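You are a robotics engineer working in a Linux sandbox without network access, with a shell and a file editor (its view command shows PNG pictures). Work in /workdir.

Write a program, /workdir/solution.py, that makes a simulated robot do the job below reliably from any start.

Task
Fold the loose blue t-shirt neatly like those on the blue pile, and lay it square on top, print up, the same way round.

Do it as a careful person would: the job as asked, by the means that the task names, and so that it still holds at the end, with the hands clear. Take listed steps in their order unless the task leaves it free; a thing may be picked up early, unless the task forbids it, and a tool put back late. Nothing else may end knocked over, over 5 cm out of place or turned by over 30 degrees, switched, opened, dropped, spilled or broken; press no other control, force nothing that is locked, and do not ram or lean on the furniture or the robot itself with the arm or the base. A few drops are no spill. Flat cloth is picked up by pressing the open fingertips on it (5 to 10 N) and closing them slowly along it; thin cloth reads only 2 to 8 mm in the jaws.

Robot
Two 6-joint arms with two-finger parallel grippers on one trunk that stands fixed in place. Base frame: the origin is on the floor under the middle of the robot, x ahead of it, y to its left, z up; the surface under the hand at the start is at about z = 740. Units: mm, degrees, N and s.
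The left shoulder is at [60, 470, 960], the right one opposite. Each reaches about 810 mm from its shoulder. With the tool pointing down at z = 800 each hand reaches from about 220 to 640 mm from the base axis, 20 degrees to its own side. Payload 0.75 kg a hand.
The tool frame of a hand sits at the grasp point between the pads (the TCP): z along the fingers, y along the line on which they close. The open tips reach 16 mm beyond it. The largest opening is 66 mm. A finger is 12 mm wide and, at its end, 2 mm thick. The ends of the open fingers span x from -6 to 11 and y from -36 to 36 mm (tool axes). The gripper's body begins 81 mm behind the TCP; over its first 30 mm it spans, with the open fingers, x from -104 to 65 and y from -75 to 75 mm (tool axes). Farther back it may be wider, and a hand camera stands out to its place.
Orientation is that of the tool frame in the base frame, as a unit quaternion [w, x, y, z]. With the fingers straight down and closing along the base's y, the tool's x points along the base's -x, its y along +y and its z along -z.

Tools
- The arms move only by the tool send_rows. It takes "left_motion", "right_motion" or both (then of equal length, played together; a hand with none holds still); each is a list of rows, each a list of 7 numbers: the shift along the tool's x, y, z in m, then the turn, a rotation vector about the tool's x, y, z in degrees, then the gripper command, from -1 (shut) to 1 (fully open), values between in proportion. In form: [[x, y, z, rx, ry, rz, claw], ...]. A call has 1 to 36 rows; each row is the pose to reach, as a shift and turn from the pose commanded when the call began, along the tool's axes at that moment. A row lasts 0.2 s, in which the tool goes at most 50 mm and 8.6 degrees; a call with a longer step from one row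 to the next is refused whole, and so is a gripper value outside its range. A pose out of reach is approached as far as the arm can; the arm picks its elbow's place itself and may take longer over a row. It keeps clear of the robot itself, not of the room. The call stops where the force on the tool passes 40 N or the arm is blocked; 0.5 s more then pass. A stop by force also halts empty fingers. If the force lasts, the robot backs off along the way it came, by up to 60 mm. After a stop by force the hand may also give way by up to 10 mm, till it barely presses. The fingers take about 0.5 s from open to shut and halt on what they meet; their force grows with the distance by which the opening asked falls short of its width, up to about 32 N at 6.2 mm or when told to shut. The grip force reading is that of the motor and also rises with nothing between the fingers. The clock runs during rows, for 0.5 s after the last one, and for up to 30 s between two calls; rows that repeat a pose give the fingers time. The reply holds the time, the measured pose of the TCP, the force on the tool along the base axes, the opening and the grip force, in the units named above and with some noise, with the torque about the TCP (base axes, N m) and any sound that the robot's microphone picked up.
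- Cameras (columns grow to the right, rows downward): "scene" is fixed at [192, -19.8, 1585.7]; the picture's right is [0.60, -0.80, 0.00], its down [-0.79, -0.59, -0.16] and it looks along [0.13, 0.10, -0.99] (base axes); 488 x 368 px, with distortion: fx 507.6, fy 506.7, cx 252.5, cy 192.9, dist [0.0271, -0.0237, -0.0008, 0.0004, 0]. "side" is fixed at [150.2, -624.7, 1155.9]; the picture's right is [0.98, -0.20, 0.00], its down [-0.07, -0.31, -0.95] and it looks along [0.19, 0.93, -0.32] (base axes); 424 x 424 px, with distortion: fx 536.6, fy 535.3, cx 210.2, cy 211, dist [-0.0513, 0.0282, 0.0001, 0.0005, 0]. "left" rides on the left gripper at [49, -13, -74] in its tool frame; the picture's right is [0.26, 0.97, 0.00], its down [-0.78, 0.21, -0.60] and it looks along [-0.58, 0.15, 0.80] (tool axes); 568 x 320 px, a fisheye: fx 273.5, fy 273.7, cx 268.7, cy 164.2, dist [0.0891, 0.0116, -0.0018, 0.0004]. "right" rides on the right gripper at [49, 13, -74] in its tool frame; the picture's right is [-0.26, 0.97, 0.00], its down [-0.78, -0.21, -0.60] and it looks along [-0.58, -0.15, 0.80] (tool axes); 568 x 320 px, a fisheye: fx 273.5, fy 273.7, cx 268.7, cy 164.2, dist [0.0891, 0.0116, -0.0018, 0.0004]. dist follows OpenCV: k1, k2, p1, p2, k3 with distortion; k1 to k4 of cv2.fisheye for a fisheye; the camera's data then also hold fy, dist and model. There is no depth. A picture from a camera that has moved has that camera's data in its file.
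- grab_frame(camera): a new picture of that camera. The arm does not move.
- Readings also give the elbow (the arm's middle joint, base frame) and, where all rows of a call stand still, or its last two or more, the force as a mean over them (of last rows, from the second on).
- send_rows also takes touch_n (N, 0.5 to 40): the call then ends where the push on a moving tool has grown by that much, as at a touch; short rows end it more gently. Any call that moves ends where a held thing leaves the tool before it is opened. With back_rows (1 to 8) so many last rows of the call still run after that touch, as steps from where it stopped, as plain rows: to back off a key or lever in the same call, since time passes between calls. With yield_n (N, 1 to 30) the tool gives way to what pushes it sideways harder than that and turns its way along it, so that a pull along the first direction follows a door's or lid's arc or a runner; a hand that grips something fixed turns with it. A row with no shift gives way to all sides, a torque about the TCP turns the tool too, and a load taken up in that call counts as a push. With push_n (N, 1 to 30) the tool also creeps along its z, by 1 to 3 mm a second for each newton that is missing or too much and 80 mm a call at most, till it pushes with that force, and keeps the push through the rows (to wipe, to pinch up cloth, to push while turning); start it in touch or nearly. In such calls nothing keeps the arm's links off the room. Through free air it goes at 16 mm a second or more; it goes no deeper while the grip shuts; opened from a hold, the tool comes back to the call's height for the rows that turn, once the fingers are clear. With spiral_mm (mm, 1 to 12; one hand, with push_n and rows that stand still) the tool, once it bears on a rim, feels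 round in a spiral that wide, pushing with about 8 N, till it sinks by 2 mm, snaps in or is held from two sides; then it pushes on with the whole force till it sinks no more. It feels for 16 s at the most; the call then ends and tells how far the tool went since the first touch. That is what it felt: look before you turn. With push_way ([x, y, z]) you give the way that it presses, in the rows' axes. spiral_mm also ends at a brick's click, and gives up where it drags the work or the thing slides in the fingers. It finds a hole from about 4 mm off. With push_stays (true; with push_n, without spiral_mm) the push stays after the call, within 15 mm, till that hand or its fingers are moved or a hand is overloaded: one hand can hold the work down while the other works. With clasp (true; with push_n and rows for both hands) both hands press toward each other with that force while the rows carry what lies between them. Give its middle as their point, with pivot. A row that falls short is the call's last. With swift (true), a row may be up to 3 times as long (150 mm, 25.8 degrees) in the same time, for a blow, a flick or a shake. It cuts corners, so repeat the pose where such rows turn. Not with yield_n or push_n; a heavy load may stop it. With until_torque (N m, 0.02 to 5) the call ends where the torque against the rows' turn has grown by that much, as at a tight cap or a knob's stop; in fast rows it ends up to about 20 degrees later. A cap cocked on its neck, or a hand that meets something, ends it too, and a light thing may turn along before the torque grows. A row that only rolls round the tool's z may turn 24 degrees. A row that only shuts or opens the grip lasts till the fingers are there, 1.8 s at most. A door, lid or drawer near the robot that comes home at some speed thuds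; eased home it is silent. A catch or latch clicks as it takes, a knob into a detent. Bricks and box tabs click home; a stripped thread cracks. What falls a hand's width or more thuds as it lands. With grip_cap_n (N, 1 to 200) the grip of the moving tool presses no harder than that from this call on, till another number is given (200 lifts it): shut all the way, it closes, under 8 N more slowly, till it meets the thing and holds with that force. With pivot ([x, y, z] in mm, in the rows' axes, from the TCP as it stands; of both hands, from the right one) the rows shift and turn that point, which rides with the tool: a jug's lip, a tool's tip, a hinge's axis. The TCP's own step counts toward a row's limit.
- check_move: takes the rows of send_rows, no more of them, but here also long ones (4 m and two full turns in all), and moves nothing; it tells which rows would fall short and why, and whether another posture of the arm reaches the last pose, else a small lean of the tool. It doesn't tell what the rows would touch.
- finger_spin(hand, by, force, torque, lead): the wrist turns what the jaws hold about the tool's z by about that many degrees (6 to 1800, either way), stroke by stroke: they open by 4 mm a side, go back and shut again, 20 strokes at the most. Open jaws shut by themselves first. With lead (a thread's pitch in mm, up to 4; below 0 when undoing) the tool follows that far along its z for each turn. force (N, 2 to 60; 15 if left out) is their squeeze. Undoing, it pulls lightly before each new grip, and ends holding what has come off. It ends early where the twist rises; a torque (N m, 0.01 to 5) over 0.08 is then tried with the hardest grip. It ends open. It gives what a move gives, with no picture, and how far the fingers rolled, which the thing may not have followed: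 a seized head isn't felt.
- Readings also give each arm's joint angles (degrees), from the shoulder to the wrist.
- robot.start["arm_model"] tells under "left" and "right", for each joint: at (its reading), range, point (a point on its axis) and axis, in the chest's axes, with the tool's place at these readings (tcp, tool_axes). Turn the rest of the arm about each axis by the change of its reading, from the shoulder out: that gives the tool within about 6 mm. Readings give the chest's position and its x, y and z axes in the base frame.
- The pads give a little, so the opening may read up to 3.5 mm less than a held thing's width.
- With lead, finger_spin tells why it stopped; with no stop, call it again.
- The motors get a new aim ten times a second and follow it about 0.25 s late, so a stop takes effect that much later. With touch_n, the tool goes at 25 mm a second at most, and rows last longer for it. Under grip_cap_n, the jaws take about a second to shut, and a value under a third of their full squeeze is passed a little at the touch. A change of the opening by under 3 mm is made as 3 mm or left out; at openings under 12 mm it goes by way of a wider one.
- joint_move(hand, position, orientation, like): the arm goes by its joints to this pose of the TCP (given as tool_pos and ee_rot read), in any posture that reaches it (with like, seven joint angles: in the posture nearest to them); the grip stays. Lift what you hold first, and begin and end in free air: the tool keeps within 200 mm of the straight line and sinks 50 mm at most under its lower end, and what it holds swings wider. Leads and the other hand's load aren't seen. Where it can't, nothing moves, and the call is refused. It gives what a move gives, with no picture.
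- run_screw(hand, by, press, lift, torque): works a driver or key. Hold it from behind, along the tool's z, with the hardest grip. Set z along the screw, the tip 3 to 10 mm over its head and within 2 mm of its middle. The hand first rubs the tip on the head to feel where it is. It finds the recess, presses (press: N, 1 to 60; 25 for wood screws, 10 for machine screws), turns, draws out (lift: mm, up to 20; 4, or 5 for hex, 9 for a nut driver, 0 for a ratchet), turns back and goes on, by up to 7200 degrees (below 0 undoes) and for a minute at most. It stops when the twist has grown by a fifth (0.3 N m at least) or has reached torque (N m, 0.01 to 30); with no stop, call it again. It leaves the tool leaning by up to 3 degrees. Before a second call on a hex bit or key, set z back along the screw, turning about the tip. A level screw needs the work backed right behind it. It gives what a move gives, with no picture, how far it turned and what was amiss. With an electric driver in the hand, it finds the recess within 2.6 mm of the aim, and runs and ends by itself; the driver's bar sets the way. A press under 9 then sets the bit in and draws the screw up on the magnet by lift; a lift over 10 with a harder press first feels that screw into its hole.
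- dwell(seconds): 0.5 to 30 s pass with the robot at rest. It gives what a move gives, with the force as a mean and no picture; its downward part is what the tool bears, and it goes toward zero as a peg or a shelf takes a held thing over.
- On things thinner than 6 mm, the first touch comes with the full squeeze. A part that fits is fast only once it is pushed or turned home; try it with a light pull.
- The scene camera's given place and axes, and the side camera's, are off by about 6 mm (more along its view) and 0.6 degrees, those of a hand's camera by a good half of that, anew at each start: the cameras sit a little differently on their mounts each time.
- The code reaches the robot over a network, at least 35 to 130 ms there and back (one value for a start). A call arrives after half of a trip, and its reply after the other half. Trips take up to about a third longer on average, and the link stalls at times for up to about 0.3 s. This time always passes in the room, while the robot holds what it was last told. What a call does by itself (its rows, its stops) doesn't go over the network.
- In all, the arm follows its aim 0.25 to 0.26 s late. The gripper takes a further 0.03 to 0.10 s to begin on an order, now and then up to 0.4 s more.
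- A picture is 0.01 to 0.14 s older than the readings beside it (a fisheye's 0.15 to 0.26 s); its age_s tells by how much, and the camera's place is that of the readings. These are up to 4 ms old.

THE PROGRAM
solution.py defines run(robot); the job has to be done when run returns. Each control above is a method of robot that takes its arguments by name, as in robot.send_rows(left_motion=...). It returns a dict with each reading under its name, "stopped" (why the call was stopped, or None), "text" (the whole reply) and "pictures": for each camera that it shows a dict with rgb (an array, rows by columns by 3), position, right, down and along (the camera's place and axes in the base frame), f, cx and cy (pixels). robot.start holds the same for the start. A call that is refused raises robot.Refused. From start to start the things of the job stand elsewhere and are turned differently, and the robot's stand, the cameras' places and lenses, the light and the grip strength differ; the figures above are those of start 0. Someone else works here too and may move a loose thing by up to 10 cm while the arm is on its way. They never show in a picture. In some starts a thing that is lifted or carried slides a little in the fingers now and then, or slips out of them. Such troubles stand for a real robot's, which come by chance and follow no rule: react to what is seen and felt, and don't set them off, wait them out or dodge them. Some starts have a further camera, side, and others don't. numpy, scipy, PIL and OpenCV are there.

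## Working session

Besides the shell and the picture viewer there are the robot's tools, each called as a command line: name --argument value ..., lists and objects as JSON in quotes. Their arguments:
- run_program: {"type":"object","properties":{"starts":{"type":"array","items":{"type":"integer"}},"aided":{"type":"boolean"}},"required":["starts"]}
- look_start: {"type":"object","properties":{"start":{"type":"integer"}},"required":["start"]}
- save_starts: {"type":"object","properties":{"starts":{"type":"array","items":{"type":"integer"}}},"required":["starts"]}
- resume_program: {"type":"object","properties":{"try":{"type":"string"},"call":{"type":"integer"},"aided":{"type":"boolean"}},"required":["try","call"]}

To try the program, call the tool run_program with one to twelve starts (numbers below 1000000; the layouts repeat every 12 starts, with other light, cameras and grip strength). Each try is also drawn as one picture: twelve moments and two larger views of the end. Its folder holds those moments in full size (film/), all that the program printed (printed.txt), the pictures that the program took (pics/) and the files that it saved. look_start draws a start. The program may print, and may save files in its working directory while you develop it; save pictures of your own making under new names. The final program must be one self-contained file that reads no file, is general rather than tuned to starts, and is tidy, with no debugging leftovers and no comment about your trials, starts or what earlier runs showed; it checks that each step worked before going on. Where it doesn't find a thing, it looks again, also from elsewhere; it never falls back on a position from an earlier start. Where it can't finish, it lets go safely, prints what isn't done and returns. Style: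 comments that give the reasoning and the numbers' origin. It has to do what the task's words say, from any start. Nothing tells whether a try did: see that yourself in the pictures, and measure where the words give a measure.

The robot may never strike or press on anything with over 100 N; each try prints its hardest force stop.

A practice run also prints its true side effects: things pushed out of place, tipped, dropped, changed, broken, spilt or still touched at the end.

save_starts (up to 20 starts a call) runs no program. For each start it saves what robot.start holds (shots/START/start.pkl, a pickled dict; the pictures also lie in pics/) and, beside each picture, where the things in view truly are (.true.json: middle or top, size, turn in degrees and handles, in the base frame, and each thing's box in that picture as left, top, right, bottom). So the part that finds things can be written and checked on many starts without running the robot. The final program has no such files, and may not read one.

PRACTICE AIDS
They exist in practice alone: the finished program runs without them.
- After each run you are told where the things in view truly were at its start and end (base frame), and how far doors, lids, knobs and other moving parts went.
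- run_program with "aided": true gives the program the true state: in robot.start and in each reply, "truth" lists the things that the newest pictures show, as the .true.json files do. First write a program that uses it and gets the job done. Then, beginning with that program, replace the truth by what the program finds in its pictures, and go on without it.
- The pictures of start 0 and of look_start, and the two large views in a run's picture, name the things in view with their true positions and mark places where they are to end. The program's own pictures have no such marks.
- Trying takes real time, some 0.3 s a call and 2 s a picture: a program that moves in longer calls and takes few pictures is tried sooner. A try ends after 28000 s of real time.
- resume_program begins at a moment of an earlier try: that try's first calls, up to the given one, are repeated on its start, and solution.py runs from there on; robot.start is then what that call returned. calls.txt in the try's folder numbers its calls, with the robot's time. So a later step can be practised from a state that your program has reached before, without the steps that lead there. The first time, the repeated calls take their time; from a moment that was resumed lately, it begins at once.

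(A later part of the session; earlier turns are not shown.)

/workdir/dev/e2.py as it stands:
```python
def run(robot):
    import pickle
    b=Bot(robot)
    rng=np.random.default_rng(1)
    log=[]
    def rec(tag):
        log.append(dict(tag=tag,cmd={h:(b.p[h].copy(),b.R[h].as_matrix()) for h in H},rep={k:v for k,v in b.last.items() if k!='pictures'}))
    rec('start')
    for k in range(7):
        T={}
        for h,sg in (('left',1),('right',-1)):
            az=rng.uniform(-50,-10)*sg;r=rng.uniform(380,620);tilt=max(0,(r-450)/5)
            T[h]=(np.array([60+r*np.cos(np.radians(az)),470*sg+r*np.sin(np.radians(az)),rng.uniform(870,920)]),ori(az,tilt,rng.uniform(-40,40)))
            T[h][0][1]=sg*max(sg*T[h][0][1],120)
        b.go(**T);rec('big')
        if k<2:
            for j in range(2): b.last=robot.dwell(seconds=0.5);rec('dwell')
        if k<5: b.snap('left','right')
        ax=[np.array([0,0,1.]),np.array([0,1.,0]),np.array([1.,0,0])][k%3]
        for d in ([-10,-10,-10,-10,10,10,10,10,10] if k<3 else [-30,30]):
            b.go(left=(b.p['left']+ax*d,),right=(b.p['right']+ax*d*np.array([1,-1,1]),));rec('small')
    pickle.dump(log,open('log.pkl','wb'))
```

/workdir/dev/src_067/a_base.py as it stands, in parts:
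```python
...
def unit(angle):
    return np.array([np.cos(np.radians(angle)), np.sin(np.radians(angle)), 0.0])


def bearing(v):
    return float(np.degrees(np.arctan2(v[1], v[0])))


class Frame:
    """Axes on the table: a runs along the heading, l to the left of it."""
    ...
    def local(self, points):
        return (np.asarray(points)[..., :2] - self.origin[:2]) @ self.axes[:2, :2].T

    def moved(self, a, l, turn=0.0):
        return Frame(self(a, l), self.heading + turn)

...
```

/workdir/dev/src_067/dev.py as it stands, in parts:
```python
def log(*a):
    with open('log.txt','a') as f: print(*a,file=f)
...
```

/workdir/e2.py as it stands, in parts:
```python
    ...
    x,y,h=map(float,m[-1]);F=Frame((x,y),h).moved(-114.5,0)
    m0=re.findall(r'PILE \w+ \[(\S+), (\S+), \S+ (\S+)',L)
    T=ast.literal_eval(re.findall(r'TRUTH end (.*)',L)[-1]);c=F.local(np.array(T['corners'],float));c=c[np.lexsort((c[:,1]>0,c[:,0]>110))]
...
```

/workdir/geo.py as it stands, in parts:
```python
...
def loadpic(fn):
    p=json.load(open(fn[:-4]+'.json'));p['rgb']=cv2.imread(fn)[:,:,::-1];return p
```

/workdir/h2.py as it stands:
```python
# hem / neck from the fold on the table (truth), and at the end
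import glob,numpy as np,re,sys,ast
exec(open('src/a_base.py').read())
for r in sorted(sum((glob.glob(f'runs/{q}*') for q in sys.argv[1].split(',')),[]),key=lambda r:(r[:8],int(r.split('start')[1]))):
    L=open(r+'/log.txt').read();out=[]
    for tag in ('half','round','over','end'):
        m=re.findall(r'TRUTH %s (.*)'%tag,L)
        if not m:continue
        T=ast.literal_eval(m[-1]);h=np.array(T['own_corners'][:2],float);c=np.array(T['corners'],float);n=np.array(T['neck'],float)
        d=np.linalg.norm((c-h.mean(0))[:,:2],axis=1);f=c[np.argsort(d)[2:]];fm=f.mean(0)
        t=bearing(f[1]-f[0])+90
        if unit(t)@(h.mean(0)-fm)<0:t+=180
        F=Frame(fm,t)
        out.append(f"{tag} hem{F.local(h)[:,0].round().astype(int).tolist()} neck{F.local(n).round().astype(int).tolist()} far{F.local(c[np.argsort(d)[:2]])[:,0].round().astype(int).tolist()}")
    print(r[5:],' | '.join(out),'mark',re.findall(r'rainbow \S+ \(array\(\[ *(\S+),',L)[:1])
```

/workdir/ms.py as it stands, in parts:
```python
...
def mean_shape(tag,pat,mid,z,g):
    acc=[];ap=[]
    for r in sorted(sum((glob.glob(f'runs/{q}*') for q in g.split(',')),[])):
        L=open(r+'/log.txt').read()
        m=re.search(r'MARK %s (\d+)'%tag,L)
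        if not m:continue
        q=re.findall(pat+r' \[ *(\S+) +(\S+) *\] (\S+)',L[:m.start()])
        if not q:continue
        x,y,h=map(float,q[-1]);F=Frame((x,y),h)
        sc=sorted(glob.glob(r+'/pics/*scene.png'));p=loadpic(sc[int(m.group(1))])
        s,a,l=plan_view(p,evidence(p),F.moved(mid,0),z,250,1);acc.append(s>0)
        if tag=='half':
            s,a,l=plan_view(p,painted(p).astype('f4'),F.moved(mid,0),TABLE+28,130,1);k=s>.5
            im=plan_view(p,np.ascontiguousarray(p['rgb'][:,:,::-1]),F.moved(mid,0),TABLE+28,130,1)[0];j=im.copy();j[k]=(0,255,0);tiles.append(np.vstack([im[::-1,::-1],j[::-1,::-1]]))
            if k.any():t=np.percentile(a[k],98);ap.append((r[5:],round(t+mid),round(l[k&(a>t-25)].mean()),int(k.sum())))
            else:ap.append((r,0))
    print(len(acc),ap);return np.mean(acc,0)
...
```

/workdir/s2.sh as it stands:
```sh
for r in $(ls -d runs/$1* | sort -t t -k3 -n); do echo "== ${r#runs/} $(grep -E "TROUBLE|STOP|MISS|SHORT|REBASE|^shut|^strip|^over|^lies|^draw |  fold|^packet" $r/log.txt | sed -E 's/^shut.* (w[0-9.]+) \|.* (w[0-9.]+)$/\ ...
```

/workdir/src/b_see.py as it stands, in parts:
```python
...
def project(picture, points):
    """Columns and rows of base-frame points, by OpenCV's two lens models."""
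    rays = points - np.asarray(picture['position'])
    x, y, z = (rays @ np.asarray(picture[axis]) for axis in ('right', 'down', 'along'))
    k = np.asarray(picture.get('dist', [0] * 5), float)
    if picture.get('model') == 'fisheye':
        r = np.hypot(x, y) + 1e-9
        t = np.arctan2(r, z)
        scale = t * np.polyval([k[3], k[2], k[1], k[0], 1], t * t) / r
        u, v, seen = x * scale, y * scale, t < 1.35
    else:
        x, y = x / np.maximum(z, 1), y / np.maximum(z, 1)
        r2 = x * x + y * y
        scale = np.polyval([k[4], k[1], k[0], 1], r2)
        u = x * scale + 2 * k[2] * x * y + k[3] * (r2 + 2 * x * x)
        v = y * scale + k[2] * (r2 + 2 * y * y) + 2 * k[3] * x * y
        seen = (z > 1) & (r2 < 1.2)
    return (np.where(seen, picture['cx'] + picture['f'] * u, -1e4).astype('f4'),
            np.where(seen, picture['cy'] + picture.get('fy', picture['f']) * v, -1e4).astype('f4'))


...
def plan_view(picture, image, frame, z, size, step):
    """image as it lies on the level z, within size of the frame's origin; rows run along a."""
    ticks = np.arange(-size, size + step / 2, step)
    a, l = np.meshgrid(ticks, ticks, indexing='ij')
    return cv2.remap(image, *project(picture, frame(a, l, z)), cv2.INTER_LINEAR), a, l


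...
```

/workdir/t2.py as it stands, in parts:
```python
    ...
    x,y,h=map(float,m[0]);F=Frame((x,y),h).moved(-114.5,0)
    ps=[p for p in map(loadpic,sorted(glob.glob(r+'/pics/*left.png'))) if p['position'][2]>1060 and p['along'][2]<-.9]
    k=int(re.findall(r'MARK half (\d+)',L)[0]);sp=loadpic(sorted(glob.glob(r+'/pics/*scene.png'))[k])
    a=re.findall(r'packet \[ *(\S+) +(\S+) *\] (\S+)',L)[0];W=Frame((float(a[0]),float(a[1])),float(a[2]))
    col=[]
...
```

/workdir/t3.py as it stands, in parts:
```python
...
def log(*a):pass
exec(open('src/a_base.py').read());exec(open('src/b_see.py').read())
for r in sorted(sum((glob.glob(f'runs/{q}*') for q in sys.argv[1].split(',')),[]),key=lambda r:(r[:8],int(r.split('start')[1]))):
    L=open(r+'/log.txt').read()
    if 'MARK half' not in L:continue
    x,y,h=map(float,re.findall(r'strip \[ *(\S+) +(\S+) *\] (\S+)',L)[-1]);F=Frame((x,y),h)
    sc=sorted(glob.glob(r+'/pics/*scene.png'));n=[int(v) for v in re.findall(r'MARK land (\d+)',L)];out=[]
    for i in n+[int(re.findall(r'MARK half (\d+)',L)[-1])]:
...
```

```bash
cd /workdir; sh s2.sh 068; python h2.py 068; python e2.py 068 4 2 | cut -c1-220; grep -h "^land" runs/068_*/log.txt | cut -c1-150
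```

```text
== 068_start24 w3.4;w2.5;W[182, 182, 178, 176, 180] ;w1.9;W[182, 182, 182, 178, 180] ;w0.0,w2.2;MISS ['left'];w4.3;f227,223 h 209 a4.1;f226,222 h 76 a3.3;P[245 204];P[244 205];w3.4;P[243 200];w12.1;over [-74 -78] -10.0;TROUBLE view_pile the shirt did not get onto the pile;over [-74 -78] -10.0;TROUBLE view_pile the shirt did not get onto the pile;over [-76 -78] -10.0;TROUBLE view_pile the shirt did not get onto the pile;
== 068_start27 w2.5;w3.4;W[186, 188, 190, 185, 186] ;w3.5;W[183, 190, 192, 187, 186] ;w3.1,w3.1;f230,231 h 200 a1.4;P[229 200];P[228 201];w3.5;P[227 204];w11.4;over [55 2] 4.0;draw -20 [-50 -6 0];w3.4;lies [ 1 12] -12.0 [18 34 41 28];
== 068_start29 w2.3;w2.7;W[186, 184, 182, 182, 184] ;w4.2;W[176, 183, 183, 183, 185] ;w2.7,w1.9;f229,234 h 68 a-12.2;f226,230 h 68 a-8.1;f224,227 h 68 a-2.9;P[245 215];P[243 214];w3.4;P[239 220];w9.5;over [ 71 -13] 8.0;draw -5 [-66 12 0];w3.4;lies [-9 -2] -2.0 [12 16 21 19];
== 068_start30 w3.5;w2.8;W[181, 180, 178, 180, 184] ;w5.1;W[177, 180, 180, 181, 184] ;w3.5,w3.2;f234,232 h 60 a3.9;f233,232 h 62 a7.9;f231,230 h 62 a-0.1;P[224 200];P[224 200];w3.2;P[221 201];w11.0;over [ 79 -19] 12.0;draw -5 [-74 18 0];w4.8;lies [-9 2] -6.0 [ 6 21 32 25];
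== 068_start33 w2.5;w2.2;W[183, 183, 178, 179, 183] ;w4.8;W[178, 181, 179, 180, 182] ;w3.9,w2.8;f229,229 h 66 a-1.0;P[233 188];P[231 188];w3.4;P[230 187];w12.6;over [66 14] -2.0;draw -15 [-59 -12 0];w6.4;lies [3 9] -16.0 [24 53 57 31];
== 068_start34 w2.5;w2.5;W[182, 183, 179, 177, 182] ;w2.5;W[182, 185, 184, 179, 180] ;w3.4,w3.4;f223,226 h 72 a2.5;P[239 199];P[240 199];w3.6;P[240 195];STOPPED stopped in row 1 (left hand): the force on the tool passed its limit at 40 N (the readings are from after the stop); the c;STOP in shut;w8.6;over [64 2] 6.0;draw -20 [-60 -6 0];w5.2;lies [-11 -3] 4.0 [24 27 16 11];
068_start24 half hem[169, 172] neck[219, -12] far[221, 207] | round hem[170, 174] neck[222, -4] far[220, 210] | over hem[147, 160] neck[170, 4] far[190, 198] mark ['209.']
068_start27 half hem[186, 188] neck[206, -16] far[201, 189] | round hem[188, 190] neck[209, -8] far[196, 188] | over hem[157, 171] neck[177, 6] far[188, 197] | end hem[187, 201] neck[201, 3] far[206, 189] mark ['200.']
068_start29 half hem[167, 179] neck[205, -27] far[203, 185] | round hem[169, 179] neck[208, -24] far[173, 192] | over hem[149, 155] neck[174, -4] far[192, 190] | end hem[175, 183] neck[209, -15] far[204, 187] mark ['68.']
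068_start30 half hem[190, 176] neck[205, 2] far[186, 191] | round hem[194, 175] neck[209, 5] far[186, 196] | over hem[165, 153] neck[173, 15] far[192, 181] | end hem[190, 180] neck[202, 14] far[192, 196] mark ['60.']
068_start33 half hem[175, 185] neck[213, 0] far[208, 185] | round hem[178, 187] neck[214, 3] far[205, 188] | over hem[152, 167] neck[169, 3] far[194, 196] | end hem[174, 191] neck[206, 0] far[178, 192] mark ['66.']
068_start34 half hem[179, 180] neck[220, -8] far[213, 217] | round hem[181, 182] neck[223, -1] far[213, 219] | over hem[145, 164] neck[172, 15] far[201, 179] | end hem[183, 184] neck[218, 9] far[214, 200] mark ['72.']
068_start27 drag [0. 9.] 4 corners [[13, -95], [25, 86], [219, -95], [214, 93]] yaw -4 hem [[210, 70], [215, -77]] neck [220. -14.] top 856
068_start29 drag [-3. 11.] 7 corners [[11, -97], [5, 82], [198, -97], [209, 73]] yaw 2 hem [[179, 91], [193, -68]] neck [217. -16.] top 843
068_start30 drag [-1. 12.] 5 corners [[-3, -93], [13, 86], [188, -115], [210, 79]] yaw -5 hem [[201, 46], [177, -94]] neck [208.  -8.] top 846
068_start33 drag [0. 7.] 5 corners [[9, -92], [16, 79], [200, -100], [195, 92]] yaw -3 hem [[190, 76], [201, -74]] neck [218. -16.] top 852
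068_start34 drag [-0.  7.] 5 corners [[4, -92], [-10, 81], [216, -57], [188, 113]] yaw 5 hem [[172, 93], [185, -52]] neck [214.  21.] top 838
land t 97.3 | l [231.  32. 774.] e[ 5. -3.  7.] F[ 1. -2.  4.] w4.0 | r [ 234. -101.  774.] e[4. 0. 5.] F[2. 0. 4.] w1.9
land t 98.7 | l [231.  28. 774.] e[1. 1. 3.] F[-4.  6.  4.] w4.0 | r [ 234. -105.  774.] e[3. 2. 3.] F[3. 2. 2.] w1.9
land t 73.6 | l [252. 119. 774.] e[ 5. -3.  5.] F[ 2. -1.  4.] w2.9 | r [225. -38. 774.] e[5. 2. 7.] F[2. 2. 4.] w2.8
land t 84.8 | l [223.  14. 774.] e[ 4. -2.  7.] F[ 2. -2.  4.] w2.3 | r [ 239. -132.  774.] e[5. 2. 5.] F[3. 1. 4.] w1.5
land t 86.2 | l [222.  26. 774.] e[ 0. -1. -4.] F[ 6. -8. -4.] w2.3 | r [ 238. -120.  774.] e[ 2. -1.  3.] F[-3. -4.  4.] w1.5
land t 87.7 | l [221.  34. 774.] e[-0.  1. -6.] F[ 6. -9. -7.] w2.3 | r [ 237. -112.  774.] e[ 0. -1.  2.] F[-4. -5.  4.] w1.5
land t 77.1 | l [223.  -3. 774.] e[ 4. -2.  5.] F[ 2. -2.  3.] w3.2 | r [ 249. -144.  774.] e[4. 2. 6.] F[2. 1. 4.] w2.8
land t 78.5 | l [220.  -7. 774.] e[4. 1. 3.] F[-1.  5.  3.] w3.2 | r [ 248. -148.  774.] e[2. 3. 3.] F[3. 2. 2.] w2.8
land t 79.9 | l [220. -15. 774.] e[4. 2. 1.] F[-5.  8.  2.] w3.2 | r [ 249. -156.  774.] e[ 0.  2. -0.] F[ 5.  3. -5.] w2.8
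land t 75.7 | l [252. 107. 774.] e[ 5. -3.  7.] F[ 2. -2.  3.] w3.4 | r [228. -32. 774.] e[4. 1. 7.] F[2. 1. 4.] w2.5
land t 83.3 | l [225. 120. 774.] e[ 5. -1.  5.] F[ 3. -2.  4.] w3.2 | r [225. -22. 774.] e[4. 3. 7.] F[2. 2. 4.] w3.4
```

View /workdir/m.png

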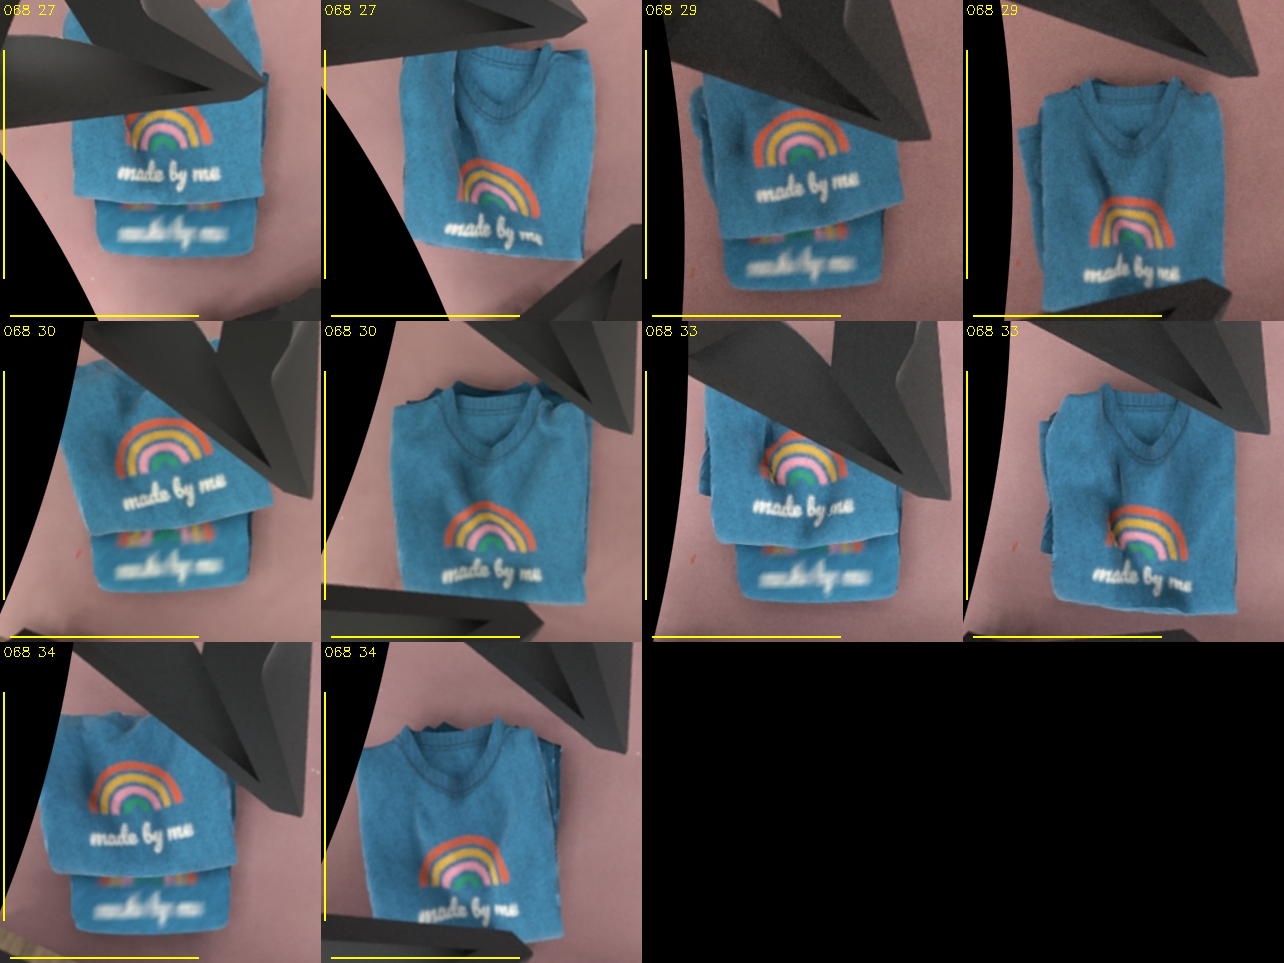

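```bash
cd /workdir && python pv.py 068 6 && ls runs/068_start33/pics | tr '\n' ' ' && ls runs/068_start33/film && tail -40 runs/068_start33/calls.txt | cut -c1-120
```

```text
000_left.json 000_left.png 000_right.json 000_right.png 000_scene.json 000_scene.png 000_side.json 000_side.png 002_scene.json 002_scene.png 004_left.json 004_left.png 008_left.json 008_left.png 012_left.json 012_left.png 014_scene.json 014_scene.png 017_scene.json 017_scene.png 019_scene.json 019_scene.png 023_scene.json 023_scene.png 025_right.json 025_right.png 029_right.json 029_right.png 031_scene.json 031_scene.png 034_scene.json 034_scene.png 036_scene.json 036_scene.png 038_scene.json 038_scene.png 042_scene.json 042_scene.png 045_left.json 045_left.png 047_left.json 047_left.png 055_scene.json 055_scene.png 057_left.json 057_left.png 058_right.json 058_right.png 062_left.json 062_left.png 063_right.json 063_right.png 065_scene.json 065_scene.png 068_scene.json 068_scene.png 069_left.json 069_left.png 070_right.json 070_right.png 075_scene.json 075_scene.png 077_left.json 077_left.png 080_scene.json 080_scene.png 082_left.json 082_left.png 087_scene.json 087_scene.png 096_scene.json 096_scene.png 098_left.json 098_left.png 100_left.json 100_left.png 102_left.json 102_left.png 106_left.json 106_left.png 108_left.json 108_left.png 114_scene.json 114_scene.png 119_left.json 119_left.png 121_left.json 121_left.png 123_left.json 123_left.png 125_left.json 125_left.png 137_left.json 137_left.png 139_left.json 139_left.png 00_0s.png
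01_18s.png
02_24s.png
03_38s.png
04_45s.png
05_62s.png
06_76s.png
07_90s.png
08_97s.png
09_118s.png
10_134s.png
11_164s.png
81 118.0 s grab_frame
82 121.0 s send_rows
83 121.0 s grab_frame
84 121.8 s send_rows
85 121.9 s grab_frame
86 123.3 s send_rows
87 123.3 s grab_frame
88 124.3 s send_rows
89 126.9 s send_rows
90 127.0 s grab_frame
91 128.6 s send_rows
92 128.6 s grab_frame
93 130.0 s send_rows
94 130.8 s send_rows
95 132.2 s send_rows
96 133.5 s send_rows
97 133.6 s grab_frame
98 137.2 s send_rows
99 139.2 s send_rows
100 141.9 s send_rows
101 142.0 s grab_frame
102 144.4 s send_rows
103 144.4 s grab_frame
104 145.2 s send_rows
105 145.3 s grab_frame
106 146.9 s send_rows
107 146.9 s grab_frame
108 148.3 s send_rows
109 149.1 s send_rows
110 149.8 s send_rows
111 150.6 s send_rows
112 151.4 s send_rows
113 152.5 s send_rows
114 154.3 s send_rows
115 156.1 s send_rows
116 158.2 s send_rows
117 158.3 s grab_frame
118 159.9 s send_rows
119 159.9 s grab_frame
120 164.1 s send_rows
```

View /workdir/m.png

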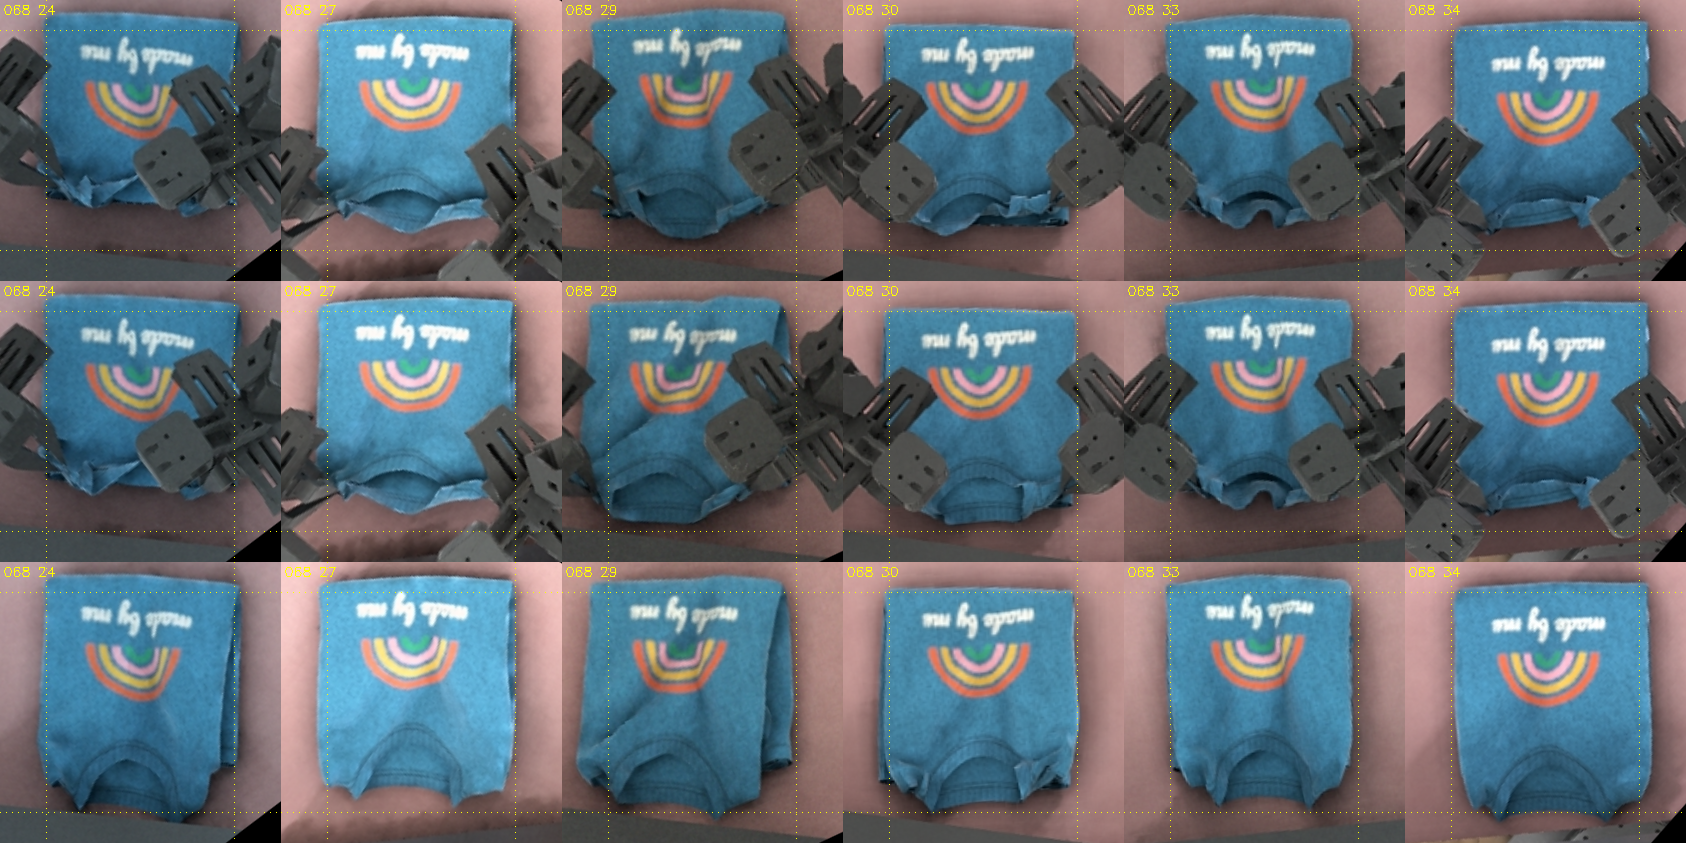

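```bash
cd /workdir && cat > sq.py <<'EOF'
# sequence of rectified views about the shirt: strip, half, round, over, end
import glob,cv2,numpy as np,re,sys,ast
from geo import *
exec(open('src/a_base.py').read());exec(open('src/b_see.py').read())
rows=[]
for r in sys.argv[1].split(','):
    r='runs/'+r.replace('_','_start');L=open(r+'/log.txt').read();sc=sorted(glob.glob(r+'/pics/*scene.png'));row=[]
    def view(p,F,z,s=1.0):return np.ascontiguousarray(plan_view(p,np.ascontiguousarray(p['rgb'][:,:,::-1]),F,z,150,s)[0][::-1,::-1])
    x,y,h=map(float,re.findall(r'strip \[ *(\S+) +(\S+) *\] (\S+)',L)[-1])
    row.append(view(loadpic(sc[int(re.findall(r'MARK drawn (\d+)',L)[-1])]),Frame((x,y),h).moved(310,0),750))
    P=re.findall(r'packet \[ *(\S+) +(\S+) *\] (\S+)',L)
    for tag,k in(('half',0),('round',-1)):
        x,y,h=map(float,P[k]);row.append(view(loadpic(sc[int(re.findall(r'MARK %s (\d+)'%tag,L)[-1])]),Frame((x,y),h).moved(115,0),760))
    x,y,h=map(float,re.findall(r'PILE \w+ \[(\S+), (\S+), \S+ (\S+)',L)[-1]);F=Frame((x,y),h)
    ps=[p for p in map(loadpic,sorted(glob.glob(r+'/pics/*left.png'))[1:]) if p['position'][2]>1060 and p['along'][2]<-.9]
    row+=[view(ps[-3],F.moved(30,0),822),view(ps[-1],F,822)]
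    cv2.putText(row[0],r[5:],(3,14),0,0.45,(0,255,255),1);rows.append(np.hstack(row))
cv2.imwrite('m.png',np.vstack(rows))
EOF
python sq.py 068_27,068_33,067_32,068_34
```

```text
(no output)
```

View /workdir/m.png

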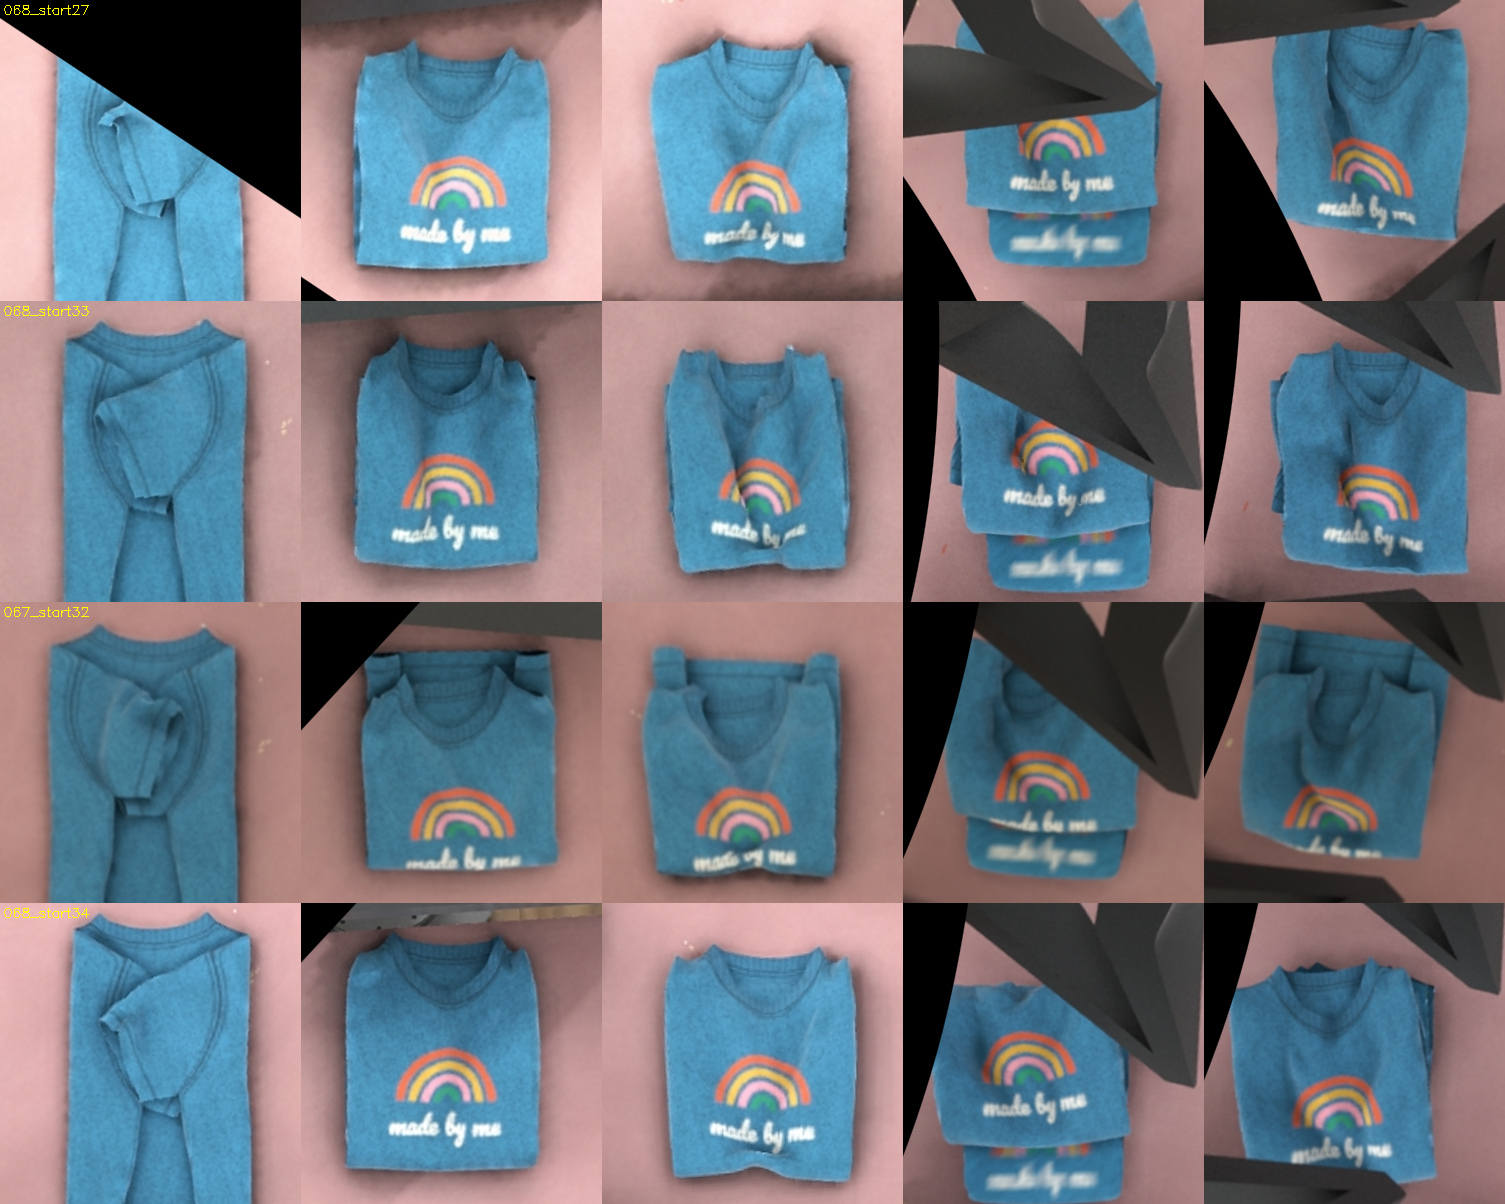

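```bash
cd /workdir && cat > h3.py <<'EOF'
# cuff ends in the shirt's frame; l is given in the packet's sense (+ = robot's right at the start)
import glob,numpy as np,re,sys,ast
exec(open('src/a_base.py').read())
for r in sorted(sum((glob.glob(f'runs/{q}*') for q in sys.argv[1].split(',')),[]),key=lambda r:(r[:8],int(r.split('start')[1]))):
    L=open(r+'/log.txt').read();out=[]
    for tag in ('drawn','half','round','over','end'):
        m=re.findall(r'TRUTH %s (.*)'%tag,L)
        if not m:continue
        T=ast.literal_eval(m[-1]);o=np.array(T['own_corners'],float);h=o[:2];c=np.array(T['corners'],float)
        if tag=='drawn':
            x,y,t=map(float,re.findall(r'strip \[ *(\S+) +(\S+) *\] (\S+)',L)[-1]);F=Frame((x,y),t);q=F.local(o[2:])*[1,-1]-[215,0]
        else:
            d=np.linalg.norm((c-h.mean(0))[:,:2],axis=1);f=c[np.argsort(d)[2:]];fm=f.mean(0);t=bearing(f[1]-f[0])+90
            if unit(t)@(h.mean(0)-fm)<0:t+=180
            q=Frame(fm,t).local(o[2:])
        z=o[2:,2]-(740 if tag in('drawn','half','round') else 802)
        out.append(tag[0]+' L%4d%4d%3d R%4d%4d%3d'%(*q[0],z[0],*q[1],z[1]))
    print(r[5:].replace('start',''),re.findall(r'^shut.*?\| (\w)',L,re.M)[0],' | '.join(out))
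EOF
python h3.py 066,067,068
```

```text
066_16 l d L 113  41 18 R 115  -6 32 | h L  69  -7  5 R  73  41 14 | r L  73  -1  5 R  78  43 15 | o L  70  -7  5 R  74  44 11 | e L  70  -7  5 R  74  44 11
066_17 r d L 126  49 18 R 123 -62 12 | h L  68 -24  5 R 112 -51 23 | r L  71 -19  5 R 115 -48 22 | o L  67 -21  5 R 114 -41 19 | e L  68 -24  5 R 110 -48 18
066_18 r d L 127  46 26 R 136  -8 18 | h L  62 -14  5 R  71  23  9 | r L  66  -7  5 R  75  28  9 | o L  59  -4  5 R  66  32 10 | e L  63  -6  5 R  71  30  9
066_21 l d L 124  17 16 R 123 -38 26 | h L  99  27 18 R  69  32 10 | r L 103  30 20 R  73  33 11 | o L  95  30 15 R  61  36 10 | e L 100  28 15 R  67  34  9
066_22 l d L 125  61  9 R 125 -21 24 | h L 127  10  5 R  54  69 10 | r L 131  17  5 R  57  67  9 | o L 124  21  7 R  48  74 15 | e L 128  21  6 R  52  71 10
066_31 l d L 108   5 19 R 119 -37 29 | h L  92   0  5 R  67  18  8 | r L  96   3  5 R  73  20  7 | o L  93   5  5 R  67  23  6 | e L  97   5  5 R  71  23  5
067_25 l d L 136  16 21 R 135 -37 25 | h L  63 -35  5 R  85  25  5 | r L  66 -32  5 R  88  26  5 | o L  63 -30  5 R  83  35  5 | e L  67 -27  5 R  86  28  5
067_26 l d L 124  33 18 R 125 -11 37 | h L 116  20 12 R  57  48 25 | r L 117  24 10 R  59  47 24 | o L 117  26  8 R  54  53 24 | e L 120  23 12 R  57  50 20
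067_28 l d L 109  47 17 R 118 -44 26 | h L 100  42 25 R  64  38  7 | r L 100  42 27 R  68  40  5 | o L  98  44 21 R  64  47  5 | e L 103  43 22 R  69  46  5
067_32 r d L 136  35 22 R 111  -5 17 | h L  81   6  5 R  38  34  7 | r L  86   8  5 R  44  35  5 | o L  77  17  5 R  33  45  9 | e L  80  11  5 R  38  41  7
067_35 l d L 118  23 12 R 117 -29 17 | h L  76  -2  4 R  77  29 11 | r L  79   0  5 R  80  27 12 | o L  73  10  5 R  68  43  9 | e L  75   9  5 R  73  38 10
067_48 l d L 131  -9 25 R 123 -29 40 | h L 101 -19  5 R  53  43 16 | r L 104 -14  5 R  56  44 13 | o L  96  -9  5 R  49  57 13 | e L  98  -8  5 R  53  55 13
068_24 l d L 126   5 13 R 135 -36 24 | h L 121 -64 20 R  53  79  9 | r L 123 -56 20 R  53  80 10 | o L 122 -64 21 R  46  90 21
068_27 l d L 102  25 17 R 125 -35 25 | h L  78 -19  8 R  70  33  7 | r L  80 -12  7 R  76  30 11 | o L  74 -14  7 R  64  50  5 | e L  82 -12  8 R  71  46  5
068_29 r d L 124  53 17 R 129 -15 14 | h L  91  -7  5 R  88  38  4 | r L  94   0  5 R  93  42  4 | o L  93   2  5 R  96  57  5 | e L  96   1  5 R 102  52  5
068_30 r d L 119  31 24 R 127 -29 17 | h L 105   3  8 R  63  77 12 | r L 108  10  7 R  66  77 11 | o L 103   7  6 R  62  90 21 | e L 106  11  5 R  62  90 19
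068_33 l d L 127  18 19 R 138 -47 25 | h L  95 -27  5 R  68  46 20 | r L  98 -22  5 R  72  46 19 | o L  93 -17  5 R  62  62 20 | e L  98 -17  5 R  67  61 17
068_34 l d L 105  54 18 R 127 -40 21 | h L  98  18 19 R 137  42  6 | r L 101  24 18 R 138  49  6 | o L  90  33 17 R 124  62  6 | e L  99  30 17 R 139  56  6
```

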